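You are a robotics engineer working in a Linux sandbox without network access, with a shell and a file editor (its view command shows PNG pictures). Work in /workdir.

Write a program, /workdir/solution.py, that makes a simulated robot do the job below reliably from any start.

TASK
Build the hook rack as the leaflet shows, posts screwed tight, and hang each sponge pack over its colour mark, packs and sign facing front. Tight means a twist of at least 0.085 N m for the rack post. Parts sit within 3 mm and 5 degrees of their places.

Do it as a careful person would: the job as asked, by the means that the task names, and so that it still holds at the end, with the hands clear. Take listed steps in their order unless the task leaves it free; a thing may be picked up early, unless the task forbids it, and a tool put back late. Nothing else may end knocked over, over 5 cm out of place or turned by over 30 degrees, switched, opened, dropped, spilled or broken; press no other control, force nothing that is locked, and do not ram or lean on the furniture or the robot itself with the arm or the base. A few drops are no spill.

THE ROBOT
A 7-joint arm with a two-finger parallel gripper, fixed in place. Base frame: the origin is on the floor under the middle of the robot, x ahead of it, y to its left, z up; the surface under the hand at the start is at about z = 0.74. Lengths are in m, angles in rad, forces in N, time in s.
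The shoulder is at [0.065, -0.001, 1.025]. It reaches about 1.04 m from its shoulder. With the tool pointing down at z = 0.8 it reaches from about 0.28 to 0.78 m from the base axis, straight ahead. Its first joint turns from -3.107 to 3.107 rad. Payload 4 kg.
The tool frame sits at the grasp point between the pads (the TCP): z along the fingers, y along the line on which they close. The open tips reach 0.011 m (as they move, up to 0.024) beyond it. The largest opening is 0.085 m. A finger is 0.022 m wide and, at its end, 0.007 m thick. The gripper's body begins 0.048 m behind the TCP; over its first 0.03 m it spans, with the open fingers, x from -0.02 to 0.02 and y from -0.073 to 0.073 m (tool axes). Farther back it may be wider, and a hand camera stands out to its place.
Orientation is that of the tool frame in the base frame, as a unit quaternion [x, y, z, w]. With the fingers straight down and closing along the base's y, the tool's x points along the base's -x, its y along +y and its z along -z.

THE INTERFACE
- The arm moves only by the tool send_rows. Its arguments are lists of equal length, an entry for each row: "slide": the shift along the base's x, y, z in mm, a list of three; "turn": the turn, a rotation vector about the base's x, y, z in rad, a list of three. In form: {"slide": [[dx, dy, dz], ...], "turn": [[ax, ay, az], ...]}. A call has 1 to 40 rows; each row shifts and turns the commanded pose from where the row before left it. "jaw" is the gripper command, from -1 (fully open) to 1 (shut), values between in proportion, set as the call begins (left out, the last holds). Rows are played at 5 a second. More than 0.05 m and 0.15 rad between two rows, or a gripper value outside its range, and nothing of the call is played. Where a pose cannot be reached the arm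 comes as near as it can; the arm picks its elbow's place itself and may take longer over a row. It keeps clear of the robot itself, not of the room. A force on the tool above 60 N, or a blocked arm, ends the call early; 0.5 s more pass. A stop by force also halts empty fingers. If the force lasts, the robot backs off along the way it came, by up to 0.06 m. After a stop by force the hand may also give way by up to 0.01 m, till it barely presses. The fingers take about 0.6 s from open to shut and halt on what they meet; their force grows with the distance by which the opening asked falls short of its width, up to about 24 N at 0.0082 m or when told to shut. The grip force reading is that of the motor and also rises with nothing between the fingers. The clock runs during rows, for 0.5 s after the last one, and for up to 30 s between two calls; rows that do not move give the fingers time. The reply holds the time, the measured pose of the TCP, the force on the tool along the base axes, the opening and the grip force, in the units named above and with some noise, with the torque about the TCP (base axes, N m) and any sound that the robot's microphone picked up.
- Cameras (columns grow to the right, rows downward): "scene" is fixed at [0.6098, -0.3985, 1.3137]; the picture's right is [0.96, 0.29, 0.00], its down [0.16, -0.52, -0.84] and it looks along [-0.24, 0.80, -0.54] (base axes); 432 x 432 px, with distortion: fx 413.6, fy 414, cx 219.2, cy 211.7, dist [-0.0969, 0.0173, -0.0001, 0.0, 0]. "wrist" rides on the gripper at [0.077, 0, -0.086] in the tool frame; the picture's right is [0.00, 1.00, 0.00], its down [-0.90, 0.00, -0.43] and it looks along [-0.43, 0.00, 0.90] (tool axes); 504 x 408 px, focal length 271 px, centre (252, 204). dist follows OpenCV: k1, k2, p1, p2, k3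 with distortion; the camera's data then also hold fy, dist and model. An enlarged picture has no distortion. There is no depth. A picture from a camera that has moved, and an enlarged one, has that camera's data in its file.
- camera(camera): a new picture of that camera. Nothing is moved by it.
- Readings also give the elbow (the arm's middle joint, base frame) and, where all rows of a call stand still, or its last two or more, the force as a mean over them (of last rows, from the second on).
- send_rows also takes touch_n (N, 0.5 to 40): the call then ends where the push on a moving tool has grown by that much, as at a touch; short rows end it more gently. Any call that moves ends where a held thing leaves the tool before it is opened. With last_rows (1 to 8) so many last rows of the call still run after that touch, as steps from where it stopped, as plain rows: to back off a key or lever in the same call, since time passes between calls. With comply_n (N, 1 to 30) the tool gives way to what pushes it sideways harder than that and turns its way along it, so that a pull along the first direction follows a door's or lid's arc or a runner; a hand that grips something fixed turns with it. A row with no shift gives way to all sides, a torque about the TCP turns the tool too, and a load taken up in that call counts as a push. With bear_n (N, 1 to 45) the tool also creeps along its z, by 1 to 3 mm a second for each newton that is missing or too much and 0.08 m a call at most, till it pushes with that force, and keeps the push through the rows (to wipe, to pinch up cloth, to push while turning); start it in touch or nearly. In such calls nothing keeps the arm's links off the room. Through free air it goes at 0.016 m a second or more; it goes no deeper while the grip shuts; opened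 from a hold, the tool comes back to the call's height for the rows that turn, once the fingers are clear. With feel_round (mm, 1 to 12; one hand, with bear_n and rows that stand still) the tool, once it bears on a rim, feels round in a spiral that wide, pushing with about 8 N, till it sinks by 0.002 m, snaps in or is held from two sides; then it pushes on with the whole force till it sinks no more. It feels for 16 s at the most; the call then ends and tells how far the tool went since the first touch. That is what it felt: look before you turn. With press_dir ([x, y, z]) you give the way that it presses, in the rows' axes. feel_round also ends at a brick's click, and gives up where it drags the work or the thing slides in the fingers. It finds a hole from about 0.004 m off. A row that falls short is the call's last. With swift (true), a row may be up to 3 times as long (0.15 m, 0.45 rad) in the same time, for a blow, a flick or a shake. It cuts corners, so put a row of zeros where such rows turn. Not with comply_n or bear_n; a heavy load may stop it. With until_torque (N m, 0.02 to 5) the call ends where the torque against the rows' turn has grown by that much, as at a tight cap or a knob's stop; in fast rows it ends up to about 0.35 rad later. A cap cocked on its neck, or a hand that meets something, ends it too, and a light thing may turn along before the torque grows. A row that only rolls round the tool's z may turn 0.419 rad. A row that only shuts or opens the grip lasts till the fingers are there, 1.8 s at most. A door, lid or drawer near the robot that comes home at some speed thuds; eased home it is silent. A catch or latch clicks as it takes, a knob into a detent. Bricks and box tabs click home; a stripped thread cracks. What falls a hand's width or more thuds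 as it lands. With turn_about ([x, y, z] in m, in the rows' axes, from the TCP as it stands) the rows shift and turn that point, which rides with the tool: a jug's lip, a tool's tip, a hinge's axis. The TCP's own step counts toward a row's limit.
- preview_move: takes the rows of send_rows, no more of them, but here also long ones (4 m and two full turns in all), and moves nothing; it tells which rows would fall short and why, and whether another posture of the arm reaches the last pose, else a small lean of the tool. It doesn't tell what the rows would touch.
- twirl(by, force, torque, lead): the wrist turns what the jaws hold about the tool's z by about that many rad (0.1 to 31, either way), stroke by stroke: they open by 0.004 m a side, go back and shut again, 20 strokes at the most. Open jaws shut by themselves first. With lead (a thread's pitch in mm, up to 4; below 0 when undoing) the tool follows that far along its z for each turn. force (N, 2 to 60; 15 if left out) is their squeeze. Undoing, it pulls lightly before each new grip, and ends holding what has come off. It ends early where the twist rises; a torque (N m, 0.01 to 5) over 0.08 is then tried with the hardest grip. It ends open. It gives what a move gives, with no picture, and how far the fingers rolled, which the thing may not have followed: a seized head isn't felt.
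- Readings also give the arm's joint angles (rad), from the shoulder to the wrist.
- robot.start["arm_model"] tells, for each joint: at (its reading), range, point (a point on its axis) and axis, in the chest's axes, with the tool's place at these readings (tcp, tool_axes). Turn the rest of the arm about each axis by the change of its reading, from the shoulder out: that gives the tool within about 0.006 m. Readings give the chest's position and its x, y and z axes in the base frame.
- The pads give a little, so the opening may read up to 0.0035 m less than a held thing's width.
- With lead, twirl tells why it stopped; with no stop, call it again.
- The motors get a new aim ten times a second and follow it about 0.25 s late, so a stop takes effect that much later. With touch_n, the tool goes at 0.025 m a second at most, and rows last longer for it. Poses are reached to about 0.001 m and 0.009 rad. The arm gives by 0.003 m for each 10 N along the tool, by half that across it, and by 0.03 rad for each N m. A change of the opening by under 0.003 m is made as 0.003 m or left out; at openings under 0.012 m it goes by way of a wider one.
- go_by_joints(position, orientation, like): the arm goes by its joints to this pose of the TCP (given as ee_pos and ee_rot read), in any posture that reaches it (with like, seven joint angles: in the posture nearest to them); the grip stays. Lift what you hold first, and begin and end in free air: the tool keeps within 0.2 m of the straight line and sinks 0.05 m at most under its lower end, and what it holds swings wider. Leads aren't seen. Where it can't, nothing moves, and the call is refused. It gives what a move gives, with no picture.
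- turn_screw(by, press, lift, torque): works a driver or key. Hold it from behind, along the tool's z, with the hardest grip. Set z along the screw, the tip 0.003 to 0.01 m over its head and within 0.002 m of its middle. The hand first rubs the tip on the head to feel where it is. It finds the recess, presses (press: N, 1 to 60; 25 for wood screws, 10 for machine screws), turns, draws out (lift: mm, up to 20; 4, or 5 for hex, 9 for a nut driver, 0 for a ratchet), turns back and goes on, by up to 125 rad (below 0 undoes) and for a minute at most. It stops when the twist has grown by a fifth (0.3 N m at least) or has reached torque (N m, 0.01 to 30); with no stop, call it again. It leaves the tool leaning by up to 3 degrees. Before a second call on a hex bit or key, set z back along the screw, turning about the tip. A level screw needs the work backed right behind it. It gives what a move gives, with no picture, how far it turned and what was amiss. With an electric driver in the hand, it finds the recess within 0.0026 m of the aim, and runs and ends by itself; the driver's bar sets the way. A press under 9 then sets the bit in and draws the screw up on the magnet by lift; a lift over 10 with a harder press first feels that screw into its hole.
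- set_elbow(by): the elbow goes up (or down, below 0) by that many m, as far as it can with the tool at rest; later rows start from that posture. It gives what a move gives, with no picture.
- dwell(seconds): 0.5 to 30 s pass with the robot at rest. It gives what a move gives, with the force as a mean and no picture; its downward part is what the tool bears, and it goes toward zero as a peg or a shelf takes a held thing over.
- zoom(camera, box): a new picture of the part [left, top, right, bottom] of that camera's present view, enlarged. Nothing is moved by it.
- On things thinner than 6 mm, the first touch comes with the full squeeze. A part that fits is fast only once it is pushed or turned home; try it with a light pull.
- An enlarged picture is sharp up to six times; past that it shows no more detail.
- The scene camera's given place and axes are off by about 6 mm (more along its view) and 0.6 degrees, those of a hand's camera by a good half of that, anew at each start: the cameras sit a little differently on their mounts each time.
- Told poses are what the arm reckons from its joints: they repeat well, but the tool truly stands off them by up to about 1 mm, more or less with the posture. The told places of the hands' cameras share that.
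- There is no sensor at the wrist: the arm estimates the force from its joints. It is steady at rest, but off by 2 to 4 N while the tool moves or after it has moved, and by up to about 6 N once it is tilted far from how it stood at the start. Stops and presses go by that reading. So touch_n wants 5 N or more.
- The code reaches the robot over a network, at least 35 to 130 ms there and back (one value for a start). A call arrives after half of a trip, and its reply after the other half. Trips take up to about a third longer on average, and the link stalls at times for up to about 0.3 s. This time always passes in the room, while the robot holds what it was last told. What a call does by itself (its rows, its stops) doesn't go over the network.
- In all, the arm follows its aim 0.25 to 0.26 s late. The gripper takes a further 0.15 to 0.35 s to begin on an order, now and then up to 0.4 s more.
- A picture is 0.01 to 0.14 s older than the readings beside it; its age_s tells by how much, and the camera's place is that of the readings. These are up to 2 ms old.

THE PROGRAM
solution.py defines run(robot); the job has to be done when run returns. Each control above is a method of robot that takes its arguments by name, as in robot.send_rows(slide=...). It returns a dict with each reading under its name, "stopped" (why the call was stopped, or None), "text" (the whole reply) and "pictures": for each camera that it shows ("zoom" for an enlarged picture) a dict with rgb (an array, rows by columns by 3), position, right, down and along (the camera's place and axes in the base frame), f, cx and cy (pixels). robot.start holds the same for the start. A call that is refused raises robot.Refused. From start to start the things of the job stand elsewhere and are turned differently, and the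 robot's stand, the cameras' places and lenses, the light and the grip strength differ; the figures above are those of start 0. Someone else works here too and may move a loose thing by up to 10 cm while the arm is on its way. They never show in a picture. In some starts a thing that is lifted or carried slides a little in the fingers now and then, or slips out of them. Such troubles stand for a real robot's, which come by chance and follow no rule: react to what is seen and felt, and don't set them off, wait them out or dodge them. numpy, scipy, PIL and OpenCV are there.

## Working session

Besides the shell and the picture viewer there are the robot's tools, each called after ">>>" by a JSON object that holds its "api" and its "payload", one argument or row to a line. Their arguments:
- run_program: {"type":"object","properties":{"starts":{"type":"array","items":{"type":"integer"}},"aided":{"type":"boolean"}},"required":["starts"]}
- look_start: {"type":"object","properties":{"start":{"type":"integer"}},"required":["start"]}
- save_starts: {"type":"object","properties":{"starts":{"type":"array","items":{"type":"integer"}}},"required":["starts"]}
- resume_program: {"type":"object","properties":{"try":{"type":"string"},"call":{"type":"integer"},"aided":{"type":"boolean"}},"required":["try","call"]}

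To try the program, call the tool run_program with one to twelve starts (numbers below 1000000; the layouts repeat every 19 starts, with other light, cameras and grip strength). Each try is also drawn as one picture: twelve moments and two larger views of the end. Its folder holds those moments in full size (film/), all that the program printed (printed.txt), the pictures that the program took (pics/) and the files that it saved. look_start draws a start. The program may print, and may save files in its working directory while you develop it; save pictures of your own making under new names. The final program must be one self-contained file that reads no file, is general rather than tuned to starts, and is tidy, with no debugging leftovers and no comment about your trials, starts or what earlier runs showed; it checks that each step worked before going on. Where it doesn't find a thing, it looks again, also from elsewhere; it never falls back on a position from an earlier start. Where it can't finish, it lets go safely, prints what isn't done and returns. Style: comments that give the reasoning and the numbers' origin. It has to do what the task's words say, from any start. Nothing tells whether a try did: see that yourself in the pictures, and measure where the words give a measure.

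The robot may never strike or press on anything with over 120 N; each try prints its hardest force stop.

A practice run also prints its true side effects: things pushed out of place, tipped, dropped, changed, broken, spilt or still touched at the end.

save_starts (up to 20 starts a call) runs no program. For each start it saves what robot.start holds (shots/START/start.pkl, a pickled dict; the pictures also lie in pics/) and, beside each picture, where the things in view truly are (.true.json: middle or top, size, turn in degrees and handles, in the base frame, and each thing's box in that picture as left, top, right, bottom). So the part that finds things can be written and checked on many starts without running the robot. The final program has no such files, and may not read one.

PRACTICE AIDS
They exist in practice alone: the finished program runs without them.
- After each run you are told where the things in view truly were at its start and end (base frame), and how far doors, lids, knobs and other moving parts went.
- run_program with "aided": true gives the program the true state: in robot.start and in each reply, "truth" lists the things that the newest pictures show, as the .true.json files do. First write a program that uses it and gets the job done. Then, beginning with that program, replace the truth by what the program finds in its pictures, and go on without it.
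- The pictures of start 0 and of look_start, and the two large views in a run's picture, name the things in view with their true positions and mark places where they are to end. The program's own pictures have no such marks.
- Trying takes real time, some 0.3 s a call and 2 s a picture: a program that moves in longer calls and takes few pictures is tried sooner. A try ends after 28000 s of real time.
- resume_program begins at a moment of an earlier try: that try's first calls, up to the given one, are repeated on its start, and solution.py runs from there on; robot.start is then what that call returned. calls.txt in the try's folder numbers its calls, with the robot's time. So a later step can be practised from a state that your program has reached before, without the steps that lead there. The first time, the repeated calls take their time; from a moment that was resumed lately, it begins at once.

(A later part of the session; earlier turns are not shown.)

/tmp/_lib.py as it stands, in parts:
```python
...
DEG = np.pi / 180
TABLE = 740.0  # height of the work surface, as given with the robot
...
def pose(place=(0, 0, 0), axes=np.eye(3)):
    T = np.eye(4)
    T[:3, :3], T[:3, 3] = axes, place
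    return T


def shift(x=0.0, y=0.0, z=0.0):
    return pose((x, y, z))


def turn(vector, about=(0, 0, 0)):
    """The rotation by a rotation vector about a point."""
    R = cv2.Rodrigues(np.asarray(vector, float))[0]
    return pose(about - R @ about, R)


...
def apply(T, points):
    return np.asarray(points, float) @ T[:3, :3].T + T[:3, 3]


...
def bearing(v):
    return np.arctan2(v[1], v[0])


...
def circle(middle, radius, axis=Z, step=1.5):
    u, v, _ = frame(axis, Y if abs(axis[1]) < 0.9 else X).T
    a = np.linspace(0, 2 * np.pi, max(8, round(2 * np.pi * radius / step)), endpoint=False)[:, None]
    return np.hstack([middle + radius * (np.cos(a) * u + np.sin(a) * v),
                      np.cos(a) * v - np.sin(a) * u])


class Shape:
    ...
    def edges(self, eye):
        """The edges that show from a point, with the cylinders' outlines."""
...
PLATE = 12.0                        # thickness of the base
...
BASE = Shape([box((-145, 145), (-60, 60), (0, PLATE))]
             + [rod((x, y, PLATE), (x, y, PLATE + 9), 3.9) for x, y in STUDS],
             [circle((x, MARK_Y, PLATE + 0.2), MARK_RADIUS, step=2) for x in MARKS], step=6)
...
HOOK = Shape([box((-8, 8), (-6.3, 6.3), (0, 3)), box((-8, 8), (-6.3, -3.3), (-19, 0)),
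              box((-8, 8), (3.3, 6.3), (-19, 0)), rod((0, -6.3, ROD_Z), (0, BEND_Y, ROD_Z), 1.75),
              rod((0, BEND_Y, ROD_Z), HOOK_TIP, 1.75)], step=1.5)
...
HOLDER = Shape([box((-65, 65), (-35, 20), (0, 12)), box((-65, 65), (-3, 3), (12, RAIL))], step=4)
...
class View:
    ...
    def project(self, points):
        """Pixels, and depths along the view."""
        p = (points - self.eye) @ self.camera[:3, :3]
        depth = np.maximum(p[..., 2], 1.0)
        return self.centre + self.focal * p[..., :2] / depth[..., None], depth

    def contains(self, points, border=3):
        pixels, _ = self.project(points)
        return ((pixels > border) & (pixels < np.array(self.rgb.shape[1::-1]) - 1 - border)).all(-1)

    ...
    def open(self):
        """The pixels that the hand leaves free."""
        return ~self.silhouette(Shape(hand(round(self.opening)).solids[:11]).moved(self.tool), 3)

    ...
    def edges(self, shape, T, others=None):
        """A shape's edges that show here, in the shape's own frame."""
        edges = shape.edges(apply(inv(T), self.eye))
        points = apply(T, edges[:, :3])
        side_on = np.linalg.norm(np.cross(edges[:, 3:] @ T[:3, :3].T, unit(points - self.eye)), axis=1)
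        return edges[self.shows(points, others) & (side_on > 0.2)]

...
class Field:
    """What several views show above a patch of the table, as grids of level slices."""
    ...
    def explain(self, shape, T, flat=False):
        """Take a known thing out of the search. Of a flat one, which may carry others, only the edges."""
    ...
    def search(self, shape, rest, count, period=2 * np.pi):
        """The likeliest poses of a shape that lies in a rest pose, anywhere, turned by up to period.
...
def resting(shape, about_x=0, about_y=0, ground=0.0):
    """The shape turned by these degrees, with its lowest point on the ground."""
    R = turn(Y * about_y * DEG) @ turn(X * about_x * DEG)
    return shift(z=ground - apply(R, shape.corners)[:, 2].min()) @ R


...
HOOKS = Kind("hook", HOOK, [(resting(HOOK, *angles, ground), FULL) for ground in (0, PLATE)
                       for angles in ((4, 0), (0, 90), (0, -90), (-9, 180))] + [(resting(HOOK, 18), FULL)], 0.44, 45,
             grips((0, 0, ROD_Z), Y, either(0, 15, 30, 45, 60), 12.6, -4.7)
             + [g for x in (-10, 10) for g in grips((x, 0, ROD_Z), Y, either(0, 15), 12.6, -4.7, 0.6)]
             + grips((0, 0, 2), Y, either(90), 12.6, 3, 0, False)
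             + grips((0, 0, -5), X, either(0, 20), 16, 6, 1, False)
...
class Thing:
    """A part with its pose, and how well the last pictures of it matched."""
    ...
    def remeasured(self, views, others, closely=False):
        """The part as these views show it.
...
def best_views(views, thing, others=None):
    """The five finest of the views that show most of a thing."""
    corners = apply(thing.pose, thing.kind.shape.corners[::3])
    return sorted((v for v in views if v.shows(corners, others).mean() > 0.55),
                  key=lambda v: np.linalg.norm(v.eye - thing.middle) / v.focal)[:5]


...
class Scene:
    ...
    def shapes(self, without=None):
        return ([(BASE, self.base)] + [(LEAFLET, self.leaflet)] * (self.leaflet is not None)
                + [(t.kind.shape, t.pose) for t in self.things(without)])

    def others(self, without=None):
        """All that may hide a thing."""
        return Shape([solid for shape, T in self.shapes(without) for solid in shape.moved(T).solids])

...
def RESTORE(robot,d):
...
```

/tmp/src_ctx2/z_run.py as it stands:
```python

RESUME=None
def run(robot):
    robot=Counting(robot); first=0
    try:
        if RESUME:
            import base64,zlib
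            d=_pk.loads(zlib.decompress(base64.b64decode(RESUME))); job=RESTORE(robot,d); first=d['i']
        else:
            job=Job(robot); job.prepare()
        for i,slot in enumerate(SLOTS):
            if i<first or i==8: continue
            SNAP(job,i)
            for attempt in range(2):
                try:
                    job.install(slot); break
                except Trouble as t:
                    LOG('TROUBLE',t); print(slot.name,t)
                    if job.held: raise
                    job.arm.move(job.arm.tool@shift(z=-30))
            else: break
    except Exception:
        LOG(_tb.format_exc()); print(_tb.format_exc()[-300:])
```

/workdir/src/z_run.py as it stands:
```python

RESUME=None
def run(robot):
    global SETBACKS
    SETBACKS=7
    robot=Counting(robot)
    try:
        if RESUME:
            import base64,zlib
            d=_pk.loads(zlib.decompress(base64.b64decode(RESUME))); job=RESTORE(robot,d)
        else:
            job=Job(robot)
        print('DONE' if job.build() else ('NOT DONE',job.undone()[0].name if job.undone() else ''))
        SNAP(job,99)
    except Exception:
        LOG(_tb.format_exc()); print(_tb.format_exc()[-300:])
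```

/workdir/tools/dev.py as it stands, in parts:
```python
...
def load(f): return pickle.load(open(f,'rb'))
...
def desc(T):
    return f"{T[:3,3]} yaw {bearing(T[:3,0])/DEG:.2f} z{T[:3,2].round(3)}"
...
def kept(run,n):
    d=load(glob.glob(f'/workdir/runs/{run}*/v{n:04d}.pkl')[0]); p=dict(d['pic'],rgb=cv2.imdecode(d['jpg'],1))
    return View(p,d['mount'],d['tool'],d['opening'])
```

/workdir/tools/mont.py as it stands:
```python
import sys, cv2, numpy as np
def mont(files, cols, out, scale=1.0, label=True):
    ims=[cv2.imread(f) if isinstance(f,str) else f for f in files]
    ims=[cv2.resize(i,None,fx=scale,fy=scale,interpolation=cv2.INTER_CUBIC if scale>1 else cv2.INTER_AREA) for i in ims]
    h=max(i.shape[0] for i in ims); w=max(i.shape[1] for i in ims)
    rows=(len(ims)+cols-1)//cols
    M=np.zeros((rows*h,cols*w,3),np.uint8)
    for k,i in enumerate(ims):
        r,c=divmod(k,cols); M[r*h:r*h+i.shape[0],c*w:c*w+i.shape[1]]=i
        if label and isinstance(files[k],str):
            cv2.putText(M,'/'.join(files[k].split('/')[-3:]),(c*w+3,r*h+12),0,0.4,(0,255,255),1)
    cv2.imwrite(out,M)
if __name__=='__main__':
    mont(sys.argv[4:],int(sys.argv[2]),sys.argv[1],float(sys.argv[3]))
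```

>>> {"api": "run_program", "payload": {
  "starts": [3,14,16],
  "aided": true
}}

```text
start 3: the program ran to its end; ended at 2993 s after 2078 calls; force stops 0; side effects: none; picture: runs/014_start3/film.png
truly, at the start (base frame, m): hook rack base middle [0.455, 0.364, 0.751], turned -48.0 degrees; notched bar middle [0.318, 0.21, 0.749], turned -36.0 degrees; saddle hook middle [0.46, 0.072, 0.771], turned -53.0 degrees; saddle hook middle [0.487, 0.037, 0.771], turned -53.0 degrees; saddle hook middle [0.523, -0.012, 0.761], turned 7.0 degrees; pink sponge pack middle [0.2, 0.439, 0.785], turned -20.0 degrees; orange sponge pack middle [0.239, 0.5, 0.785], turned -76.0 degrees; purple sponge pack middle [0.171, 0.368, 0.785], turned 155.0 degrees; hook rack sign middle [0.372, 0.295, 0.766], turned -41.0 degrees; rack post middle [0.584, 0.18, 0.818], turned 130.0 degrees; rack post middle [0.674, 0.171, 0.818], turned 110.0 degrees; hook holder middle [0.504, 0.05, 0.76], turned -53.0 degrees; wrapped soap middle [0.626, -0.074, 0.765], turned -45.0 degrees; lip balm middle [0.679, -0.021, 0.773], turned -45.0 degrees; face cream jar middle [0.73, 0.03, 0.762], turned -45.0 degrees; roll-on perfume middle [0.778, 0.078, 0.78], turned -45.0 degrees
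truly, at the end (base frame, m): hook rack base middle [0.456, 0.364, 0.751], turned -48.0 degrees; notched bar middle [0.481, 0.387, 0.881], turned 132.0 degrees; saddle hook middle [0.459, 0.368, 0.877], turned -48.0 degrees; saddle hook middle [0.413, 0.419, 0.877], turned -48.0 degrees; saddle hook middle [0.523, -0.012, 0.761], turned 7.0 degrees; pink sponge pack middle [0.2, 0.439, 0.785], turned -20.0 degrees; orange sponge pack middle [0.239, 0.5, 0.785], turned -76.0 degrees; purple sponge pack middle [0.171, 0.368, 0.785], turned 155.0 degrees; hook rack sign middle [0.372, 0.295, 0.766], turned -41.0 degrees; rack post middle [0.398, 0.48, 0.831], turned 162.0 degrees; rack post middle [0.565, 0.294, 0.831], turned 115.0 degrees; face powder box middle [0.039, 0.52, 0.752], turned -45.0 degrees; mascara box middle [0.106, 0.601, 0.751], turned -45.0 degrees; address label middle [0.214, 0.653, 0.815], turned -45.0 degrees; brown carton back bottom flap middle [-0.072, 0.657, 0.751], turned to 0.0 degrees (shut 90.0, open 0.0); brown carton back wall middle [-0.014, 0.714, 0.751], turned to 178.0 degrees (shut 90.0, open 0.0)
truly, parts that move: brown carton back top flap turns from 90 (shut) to 0 (open) degrees: 0 at the start, 0 to 0 on the way, 0 at the end; brown carton right top flap turns from 90 (shut) to 0 (open) degrees: -0 at the start, -0 to -0 on the way, -0 at the end; brown carton back bottom flap turns from 90 (shut) to 0 (open) degrees: 0 at the start, 0 to 0 on the way, 0 at the end; brown carton right bottom flap turns from 90 (shut) to 0 (open) degrees: -0 at the start, -0 to -0 on the way, -0 at the end; brown carton right wall turns from 90 (shut) to 0 (open) degrees: 2 at the start, 2 to 2 on the way, 2 at the end; brown carton back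 wall turns from 90 (shut) to 0 (open) degrees: 178 at the start, 178 to 178 on the way, 178 at the end; brown carton front bottom flap turns from 90 (shut) to 0 (open) degrees: 0 at the start, 0 to 0 on the way, 0 at the end
Setback: no hook is to be found
Setback: no hook is to be found
Setback: no hook is to be found
Setback: no hook is to be found
Setback: no hook is to be found
Setback: no hook is to be found
Setback: no hook is to be found
('NOT DONE', 'right hook')

start 14: the program ran to its end; ended at 1897 s after 1505 calls; force stops 0; side effects: hr post1 on the floor; picture: runs/014_start14/film.png
truly, at the start (base frame, m): hook rack base middle [0.626, 0.375, 0.751], turned -44.0 degrees; notched bar middle [0.534, 0.127, 0.749], turned -43.0 degrees; saddle hook middle [0.662, 0.13, 0.771], turned -55.0 degrees; saddle hook middle [0.688, 0.094, 0.771], turned -55.0 degrees; saddle hook middle [0.714, 0.057, 0.771], turned -55.0 degrees; pink sponge pack middle [0.411, 0.284, 0.785], turned -47.0 degrees; orange sponge pack middle [0.45, 0.471, 0.785], turned 70.0 degrees; purple sponge pack middle [0.29, 0.433, 0.785], turned -35.0 degrees; hook rack sign middle [0.464, 0.319, 0.766], turned 139.0 degrees; rack post middle [0.811, 0.274, 0.818], turned 167.0 degrees; rack post middle [0.774, 0.189, 0.818], turned 119.0 degrees; hook holder middle [0.706, 0.106, 0.76], turned -55.0 degrees; wrapped soap middle [0.767, -0.074, 0.765], turned -45.0 degrees
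truly, at the end (base frame, m): hook rack base middle [0.575, 0.333, 0.751], turned -56.0 degrees; notched bar middle [0.534, 0.127, 0.749], turned -43.0 degrees; saddle hook middle [0.662, 0.13, 0.771], turned -55.0 degrees; saddle hook middle [0.688, 0.094, 0.771], turned -55.0 degrees; saddle hook middle [0.714, 0.057, 0.771], turned -55.0 degrees; pink sponge pack middle [0.411, 0.284, 0.785], turned -47.0 degrees; orange sponge pack middle [0.45, 0.471, 0.785], turned 70.0 degrees; purple sponge pack middle [0.29, 0.433, 0.785], turned -35.0 degrees; hook rack sign middle [0.362, 0.489, 0.766], turned -90.0 degrees; rack post middle [0.534, 0.456, 0.831], turned -132.0 degrees; rack post middle [0.345, -0.156, 0.078], turned -35.0 degrees; face powder box middle [0.18, 0.52, 0.752], turned -45.0 degrees; mascara box middle [0.247, 0.601, 0.751], turned -45.0 degrees; address label middle [0.356, 0.653, 0.815], turned -45.0 degrees; brown carton right bottom flap middle [0.094, 0.638, 0.744], turned to -0.0 degrees (shut 90.0, open 0.0); brown carton back bottom flap middle [0.07, 0.657, 0.751], turned to 0.0 degrees (shut 90.0, open 0.0)
truly, parts that move: brown carton right wall turns from 90 (shut) to 0 (open) degrees: 2 at the start, 2 to 2 on the way, 2 at the end; brown carton right bottom flap turns from 90 (shut) to 0 (open) degrees: -0 at the start, -0 to -0 on the way, -0 at the end; brown carton right top flap turns from 90 (shut) to 0 (open) degrees: -0 at the start, -0 to -0 on the way, -0 at the end; brown carton back bottom flap turns from 90 (shut) to 0 (open) degrees: 0 at the start, 0 to 0 on the way, 0 at the end; brown carton back top flap turns from 90 (shut) to 0 (open) degrees: 0 at the start, 0 to 0 on the way, 0 at the end; brown carton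 back wall turns from 90 (shut) to 0 (open) degrees: 178 at the start, 178 to 178 on the way, 178 at the end
Setback: the arm stopped: stopped in row 19: the force on the tool changed by a
Setback: the arm stopped: stopped in row 17: the force on the tool changed by a
Setback: no post is to be found
Setback: no post is to be found
Setback: no post is to be found
Setback: no post is to be found
Setback: no post is to be found
('NOT DONE', 'right post')

start 16: the program ran to its end; ended at 1734 s after 980 calls; force stops 0; side effects: none; picture: runs/014_start16/film.png
truly, at the start (base frame, m): hook rack base middle [0.507, 0.474, 0.751], turned 159.0 degrees; notched bar middle [0.404, 0.304, 0.749], turned 131.0 degrees; saddle hook middle [0.554, 0.207, 0.771], turned -46.0 degrees; saddle hook middle [0.585, 0.174, 0.771], turned -46.0 degrees; saddle hook middle [0.616, 0.142, 0.771], turned -46.0 degrees; pink sponge pack middle [0.329, 0.574, 0.785], turned 18.0 degrees; orange sponge pack middle [0.352, 0.653, 0.785], turned -20.0 degrees; purple sponge pack middle [0.19, 0.494, 0.785], turned -41.0 degrees; hook rack sign middle [0.403, 0.378, 0.766], turned -44.0 degrees; rack post middle [0.629, 0.284, 0.818], turned 158.0 degrees; rack post middle [0.713, 0.303, 0.75], turned 98.0 degrees; hook holder middle [0.6, 0.189, 0.76], turned -46.0 degrees
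truly, at the end (base frame, m): hook rack base middle [0.508, 0.474, 0.751], turned 159.0 degrees; notched bar middle [0.495, 0.442, 0.881], turned -21.0 degrees; saddle hook middle [0.441, 0.494, 0.877], turned 159.0 degrees; saddle hook middle [0.57, 0.444, 0.877], turned 159.0 degrees; saddle hook middle [0.505, 0.469, 0.877], turned 159.0 degrees; pink sponge pack middle [0.268, 0.4, 0.785], turned -30.0 degrees; purple sponge pack middle [0.19, 0.494, 0.785], turned -41.0 degrees; hook rack sign middle [0.403, 0.378, 0.766], turned -44.0 degrees; rack post middle [0.611, 0.396, 0.831], turned -180.0 degrees; rack post middle [0.378, 0.487, 0.831], turned 139.0 degrees; face powder box middle [0.074, 0.626, 0.752], turned -45.0 degrees; mascara box middle [0.141, 0.707, 0.751], turned -45.0 degrees; address label middle [0.25, 0.759, 0.815], turned -45.0 degrees; hook holder middle [0.601, 0.19, 0.76], turned -46.0 degrees; label feeder middle [0.294, 0.803, 0.777], turned -45.0 degrees
truly, parts that move: brown carton right top flap turns from 90 (shut) to 0 (open) degrees: -0 at the start, -0 to -0 on the way, -0 at the end; brown carton right bottom flap turns from 90 (shut) to 0 (open) degrees: -0 at the start, -0 to -0 on the way, -0 at the end
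Setback: no grip takes the pack to its place
Setback: no grip takes the pack to its place
Setback: no grip takes the pack to its place
Setback: no grip takes the pack to its place
Setback: no grip takes the pack to its place
Setback: no grip takes the pack to its place
Setback: no grip takes the pack to its place
('NOT DONE', 'left pack')
```

```bash
cd /workdir; sed -i 's/SETBACKS=7/SETBACKS=4/' src/z_run.py; grep -vE "^\[[0-9]+\] (hold|rack|elbow)" runs/014_start14/log.txt | cut -c1-210 | head -48
```

```text
[34] mount [-3.57  0.71 -0.07] [2.9  3.48 0.97] [626.2 375.8 740. ] yaw -44.2 z[ 0. -0.  1.] 0.8440256068248231
[65] stock sign464,320,765:0.75 bar534,128,749:0.76 pack450,472,785:0.71 pack411,285,784:0.69 pack289,435,784:0.64 post774,190,819:0.67 post811,276,819:0.61 holder706,107,760:0.62 hook688,95,770:0.56 hook662,13
[69] stopped [664.4 409.6 769.5] [-0.4 -0.7  0.7] 70.3 stopped in row 19: the force on the tool changed by as much as was asked; the commanded po None
[69] TROUBLE the arm stopped: stopped in row 19: the force on the tool changed by as much as was asked; the commanded pose now lies on the row's line, as far along as the tool got
[94] mount [-3.63  0.6   0.19] [2.57 3.73 0.92] [613.9 363.8 740. ] yaw -48.0 z[ 0. -0.  1.] 0.8556935151012869
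[125] stock sign464,320,765:0.75 bar534,128,749:0.74 pack450,472,784:0.72 pack411,285,784:0.71 pack290,435,785:0.64 post774,190,818:0.68 post811,275,818:0.59 holder706,107,760:0.61 hook688,95,770:0.57 hook714,5
[131] close sign [464.2 319.9 740.5] yaw 139.0 z[-0.  0.  1.] 0.72 [-0.13 -0.44  1.02]
[131] plan sign False 0.37 (4, 20, array([ 0.,  0., -1.]), array([529.46,   0.  ,   0.79,  -1.31]), array([615.23,   0.  ,   1.  ,   0.52]))
[134] hover 15 [464.5 320.  740.5] yaw 139.1 z[-0.  0.  1.] 0.71
[136] hover 0 [464.3 319.8 740.5] yaw 139.1 z[-0.  0.  1.] 0.68
[138] closed 3.8 22.1 [0.6 0.4 0.5]
[149] stopped [655.1 397.4 768.5] [ 0.  -0.4  0.2] 69.6 stopped in row 17: the force on the tool changed by as much as was asked; the commanded po None
[149] TROUBLE the arm stopped: stopped in row 17: the force on the tool changed by as much as was asked; the commanded pose now lies on the row's line, as far along as the tool got
[174] mount [-3.7   0.77  0.14] [ 2.83  3.63 -0.05] [601.9 353.8 740.2] yaw -51.5 z[ 0. -0.  1.] 0.8578823676166659
[205] stock sign362,490,765:0.77 bar534,128,748:0.73 pack411,285,784:0.75 pack449,472,785:0.72 pack289,434,785:0.62 post773,190,818:0.64 post811,276,818:0.60 holder706,107,760:0.62 hook688,95,770:0.58 hook714,5
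[249] stock sign362,489,766:0.76 bar534,128,748:0.76 pack411,285,784:0.72 pack450,472,785:0.70 pack289,434,784:0.70 post773,190,818:0.65 post810,275,819:0.62 holder706,107,759:0.71 hook688,95,770:0.60 hook714,5
[249] SNAP 0 2 time 391.6
[255] close post [773.5 189.7 739.8] yaw 34.7 z[-0. -0.  1.] 0.52 [ 0.01 -0.06 -0.16]
[255] plan post True inf None
[255] plan post False 2.13 (14, 30, array([ 0.  , -0.5 , -0.87]), array([665.73,   0.56,   1.05,   1.73]), array([496.32,  -0.01,   1.29,  -0.01]))
[258] hover 15 [774.1 188.5 739.8] yaw 49.7 z[-0. -0.  1.] 0.54
[260] hover 0 [773.9 188.5 739.8] yaw 49.7 z[-0. -0.  1.] 0.57
[262] closed 14.0 25.8 [-1.6  1.1  2.3]
[277] close post [810.7 275.5 739.7] yaw 32.1 z[-0. -0.  1.] 0.53 [ 0.15 -0.19 -0.37]
[277] plan post True inf None
[277] plan post False 2.07 (14, 30, array([ 0.  , -0.5 , -0.87]), array([644.52,   0.05,   0.61,  -0.1 ]), array([529.99,  -0.71,   0.55,   1.3 ]))
[280] hover 15 [810.9 275.5 739.7] yaw 107.1 z[-0. -0.  1.] 0.33
[282] hover 0 [810.4 275.5 739.7] yaw 107.1 z[-0. -0.  1.] 0.46
[284] closed 14.0 25.8 [-1.4 -0.2  1.8]
[298] close post [412.  547.9 739.7] yaw -180.0 z[-0. -0.  1.] 0.53 [0.14 0.78 0.14]
[298] plan post True 0.03 (14, 30, array([ 0.,  0., -1.]), array([666.3 ,  -0.  ,   1.28,   0.05]), array([676.66,  -0.  ,   1.34,   0.1 ]))
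[301] hover 15 [411.7 547.5 739.7] yaw -29.9 z[-0. -0.  1.] 0.44
[303] hover 0 [412.  547.8 739.7] yaw -29.9 z[-0. -0.  1.] 0.51
[305] closed 14.0 25.9 [-0.1  1.4  0.8]
[311] stopped [533.8 456.7 877.2] [0.4 1.1 2.1] 14.0 stopped in row 15: the force on the tool changed by as much as was asked; the commanded po None
[312] short 6.29 4.39 [0.4 1.1 2.1]
[313] twirl 586.6 3.1 6.294805366144392 [-0.01, -0.16, -0.1] fingers rolled: 15.533; strokes: 6
[314] twirl 647.7 4.8 6.294805366144392 [0.12, -0.16, -0.18] fingers rolled: 9.652; strokes: 6; stopped: the twist at the wrist rose to the torque asked for
[323] CHECK left post [-0.22  0.07  1.18] [0.16 0.03 0.02] 1.2 0.62 659.9
[323] SNAP 1 2 time 659.9
[330] close post [ 344.6 -156.8  737.2] yaw -120.1 z[-0.01  0.01  1.  ] 0.05 [-0.68 -0.08 -2.35]
[330] stock sign362,489,766:0.76 bar534,128,748:0.76 pack411,285,784:0.72 pack450,472,785:0.70 pack289,434,784:0.70 holder706,107,759:0.71 hook688,95,770:0.60 hook714,58,770:0.60 hook662,132,770:0.55
[364] stock sign362,490,766:0.75 bar534,128,748:0.76 pack411,285,785:0.72 pack449,472,785:0.71 pack289,435,785:0.71 holder706,107,760:0.70 hook688,95,770:0.61 hook714,58,770:0.59 hook662,132,770:0.59
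[396] stock sign362,490,766:0.76 bar534,128,748:0.74 pack411,285,784:0.77 pack449,472,785:0.75 pack289,434,785:0.66 holder706,107,760:0.72 hook688,95,769:0.51 hook714,58,770:0.51 hook662,132,770:0.56 post716,-3
[405] close post [658.6 -86.1 756.5] yaw 133.2 z[ 0.73  0.68 -0.05] 0.12 [-0.05  0.75  2.35]
[405] stock sign362,490,766:0.76 bar534,128,748:0.74 pack411,285,784:0.77 pack449,472,785:0.75 pack289,434,785:0.66 holder705,107,760:0.68 hook688,95,770:0.64 hook714,58,770:0.54 hook662,131,771:0.61
[438] stock sign362,490,766:0.75 bar534,128,748:0.77 pack411,285,785:0.67 pack450,472,785:0.73 pack289,434,785:0.67 holder706,107,760:0.70 hook688,95,770:0.61 hook714,58,770:0.62 hook662,132,769:0.58
[472] stock sign362,490,765:0.74 bar534,128,748:0.77 pack411,285,784:0.73 pack450,472,785:0.70 pack289,434,784:0.72 holder706,107,760:0.73 hook688,95,770:0.60 hook714,58,770:0.58 hook662,132,770:0.57
```

```bash
cd /workdir && grep -E "stock|close hook" runs/014_start3/log.txt | sed -E 's/(sign|bar|pack|post)[0-9,:.-]+ ?//g' | cut -c1-150 | head -12; cat >> tools/dev.py <<'E'
def views_of(run,lo,hi,big=None):
    out=[]
    for f in sorted(glob.glob(f'/workdir/runs/{run}/v*.pkl')):
        n=int(f[-8:-4])
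        if lo<=n<=hi:
            v=kept(run,n); v.n=n
            if big is None or (v.rgb.shape[1]>600)==big: out.append(v)
    return out
def crop(v,p,r=70,size=400,items=()):
    q=v.project(np.array(p,float))[0].round().astype(int); k=size/(2*r)
    im=np.pad(v.rgb[:,:,::-1].astype(np.uint8),((600,600),(600,600),(0,0)))
    q=np.clip(q,-500,1100)
    im=cv2.resize(im[q[1]+600-r:q[1]+600+r,q[0]+600-r:q[0]+600+r],(size,size),interpolation=cv2.INTER_CUBIC)
    for it in items:
        for u in v.project(apply(it[1],v.edges(it[0],it[1])[:,:3]))[0]:
            cv2.circle(im,tuple(int(round(((c+.5)*k-.5)*16)) for c in u-q+r),10,it[2] if len(it)>2 else (0,0,255),-1,cv2.LINE_AA,4)
    return im
E
cat > /tmp/t1.py <<'E'
exec(open('/workdir/tools/dev.py').read())
job=RESTORE(None,load('runs/014_start3/snap0.pkl')); sc=job.scene
V=views_of('014_start3',0,66,True)
T=pose((523,-12,761))@turn(Z*7*DEG)@turn(X*4*DEG)@pose(-HOOKS.middle)
th=Thing(HOOKS,T); near=best_views(V,th,sc.others()); print([v.n for v in V],[v.n for v in near])
now=th.remeasured(near,sc.others()); print(desc(now.pose),now.score,desc(T))
mont([crop(v,th.middle,80,400,[(HOOK,now.pose)]) for v in V if v.contains(th.middle)],3,'view/a.png',1)
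E
python3 /tmp/t1.py
```

```text
[61] stock holder503,49,760:0.61 hook486,36,770:0.59 hook459,72,770:0.56 hook107,593,747:0.41
[98] stock holder503,49,760:0.61 hook486,36,770:0.59 hook459,72,770:0.56 
[107] stock holder503,49,760:0.61 hook486,36,770:0.59 hook459,72,770:0.56 
[116] stock holder503,49,760:0.61 hook486,36,770:0.59 hook459,72,770:0.56 hook95,597,760:0.35
[147] stock holder503,49,760:0.68 hook486,36,770:0.61 hook459,72,770:0.54 hook112,599,745:0.37
[180] stock holder503,49,759:0.81 hook485,37,772:0.55 hook458,72,772:0.60
[212] stock holder503,49,760:0.64 hook486,37,771:0.55 hook459,72,770:0.46 
[296] close hook [508.5  53.3 780.5] yaw -53.1 z[-0.05 -0.02  1.  ] 0.63 [-0.61 -0.4   0.43]
[325] close hook [481.4  89.  780.2] yaw -52.8 z[-0.03 -0.04  1.  ] 0.62 [-0.69 -0.43  0.31]
[380] stock holder503,49,759:0.74 hook106,593,746:0.36
[386] close hook [128.1 610.7 752.9] yaw -48.2 z[ 0.23 -0.18  0.95] 0.11 [-1.23 -0.73  0.83]
[386] stock holder503,49,759:0.74 hook110,606,749:0.38
[36, 41, 46, 51, 56, 61] [51, 46, 56]
[517.62  15.53 772.1 ] yaw 7.68 z[ 0.05 -0.09  0.99] 0.5329831086488933 [519.56  16.04 771.  ] yaw 7.00 z[ 0.01 -0.07  1.  ]
```

View /workdir/view/a.png

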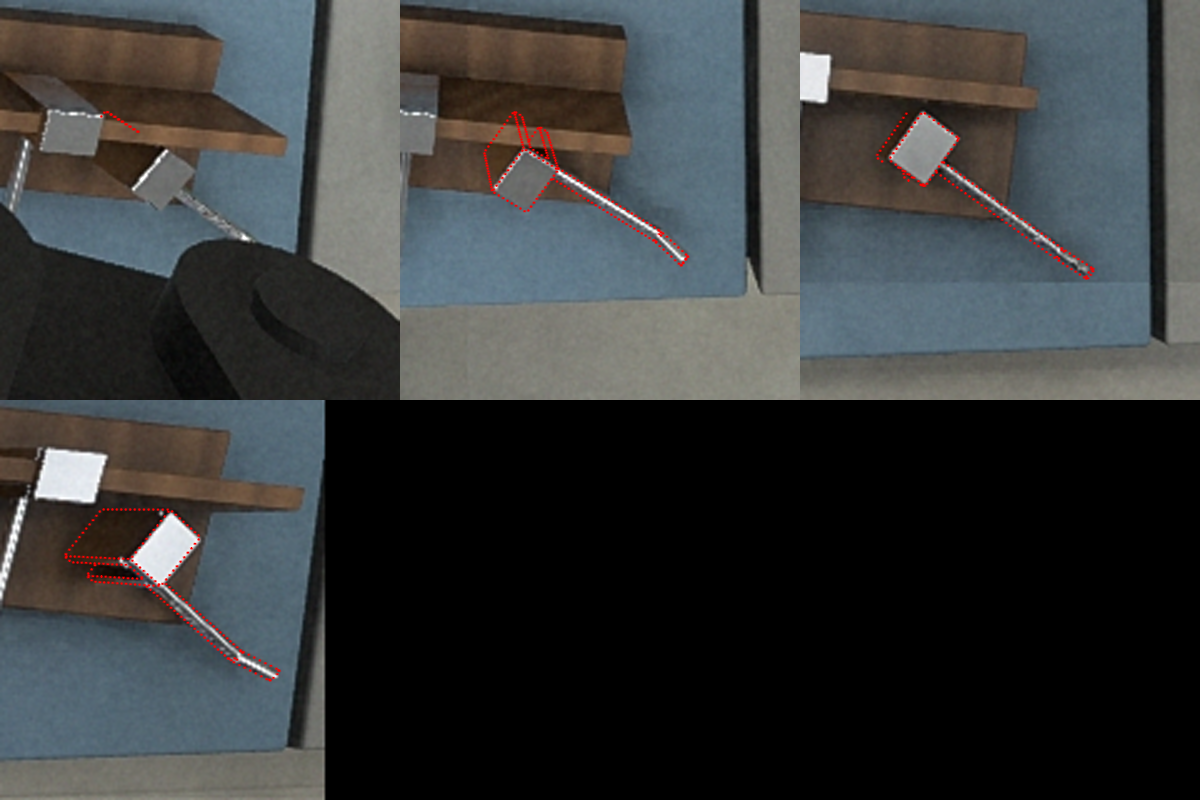

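```bash
cd /workdir && cat > /tmp/t1.py <<'E'
exec(open('/workdir/tools/dev.py').read())
job=RESTORE(None,load('runs/014_start3/snap0.pkl')); sc=job.scene
V=views_of('014_start3',0,66,True)
for v in V:
    r=v.rgb+1
    print([np.median(a/b,axis=0).round(2) for a,b in ((r[:408,503],r[:408,504]),(r[408:,503],r[408:,504]),(r[407,:504],r[408,:504]),(r[407,504:],r[408,504:]))])
c=sc.base[:3,3]; middle=pose((*c[:2],TABLE))@turn(Z*bearing(c-job.arm.shoulder))@shift(x=-30)
field=Field(V,middle,(340,520),sc.table_colour)
sc.loose=[t for t in sc.loose if t.score>0.5]
for shape,T in sc.shapes(): field.explain(shape,T,flat=shape in (BASE,HOLDER))
t=time.time(); P=field.search(HOOK,resting(HOOK,4,0,PLATE),40); print(time.time()-t)
print([tuple(apply(T,HOOKS.middle)[:2].round().astype(int).tolist()) for T in P])
im=V[3].rgb[:,:,::-1].astype(np.uint8); s=field.slices[18]
e=np.linalg.norm(s[...,:6],axis=2)
mont([cv2.resize(im,(630,510)),cv2.resize(np.uint8(np.clip(np.dstack([e*400]*2+[e*400+s[...,6]*60]),0,255))[::-1,::-1],(780,510))],2,'view/a.png',1)
E
python3 /tmp/t1.py
```

```text
[array([1.02, 1.02, 1.02], dtype=float32), array([0.95, 0.95, 0.96], dtype=float32), array([0.87, 0.86, 0.87], dtype=float32), array([0.79, 0.8 , 0.79], dtype=float32)]
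[array([1.08, 1.08, 1.08], dtype=float32), array([0.98, 0.98, 0.98], dtype=float32), array([0.96, 0.96, 0.96], dtype=float32), array([0.9 , 0.89, 0.89], dtype=float32)]
[array([0.97, 0.97, 0.97], dtype=float32), array([0.98, 0.98, 0.98], dtype=float32), array([0.9 , 0.9 , 0.89], dtype=float32), array([0.89, 0.89, 0.89], dtype=float32)]
[array([1.08, 1.08, 1.07], dtype=float32), array([1.07, 1.07, 1.07], dtype=float32), array([0.88, 0.89, 0.89], dtype=float32), array([0.9 , 0.9 , 0.91], dtype=float32)]
[array([1.1 , 1.1 , 1.11], dtype=float32), array([1.1 , 1.11, 1.11], dtype=float32), array([0.9 , 0.9 , 0.91], dtype=float32), array([0.89, 0.89, 0.9 ], dtype=float32)]
[array([0.92, 0.93, 0.93], dtype=float32), array([1.12, 1.12, 1.12], dtype=float32), array([0.79, 0.79, 0.8 ], dtype=float32), array([0.99, 0.99, 0.99], dtype=float32)]
1.0108089447021484
[(112, 594), (0, 583), (109, 690), (116, 700), (100, 682), (77, 654), (72, 646), (62, 637), (51, 627), (52, 539), (59, 508), (57, 533), (90, 670), (654, 50), (52, 499), (778, 174), (643, 40), (634, 32), (798, 193), (789, 184), (771, 168), (610, 6), (761, 156), (625, 20), (730, 127), (693, 89), (822, 218), (22, 604), (708, 103), (678, 76), (741, 137), (839, 234), (96, 577), (129, 314), (719, 117), (133, 716), (309, 133), (386, 57), (294, 633), (-13, 458)]
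```

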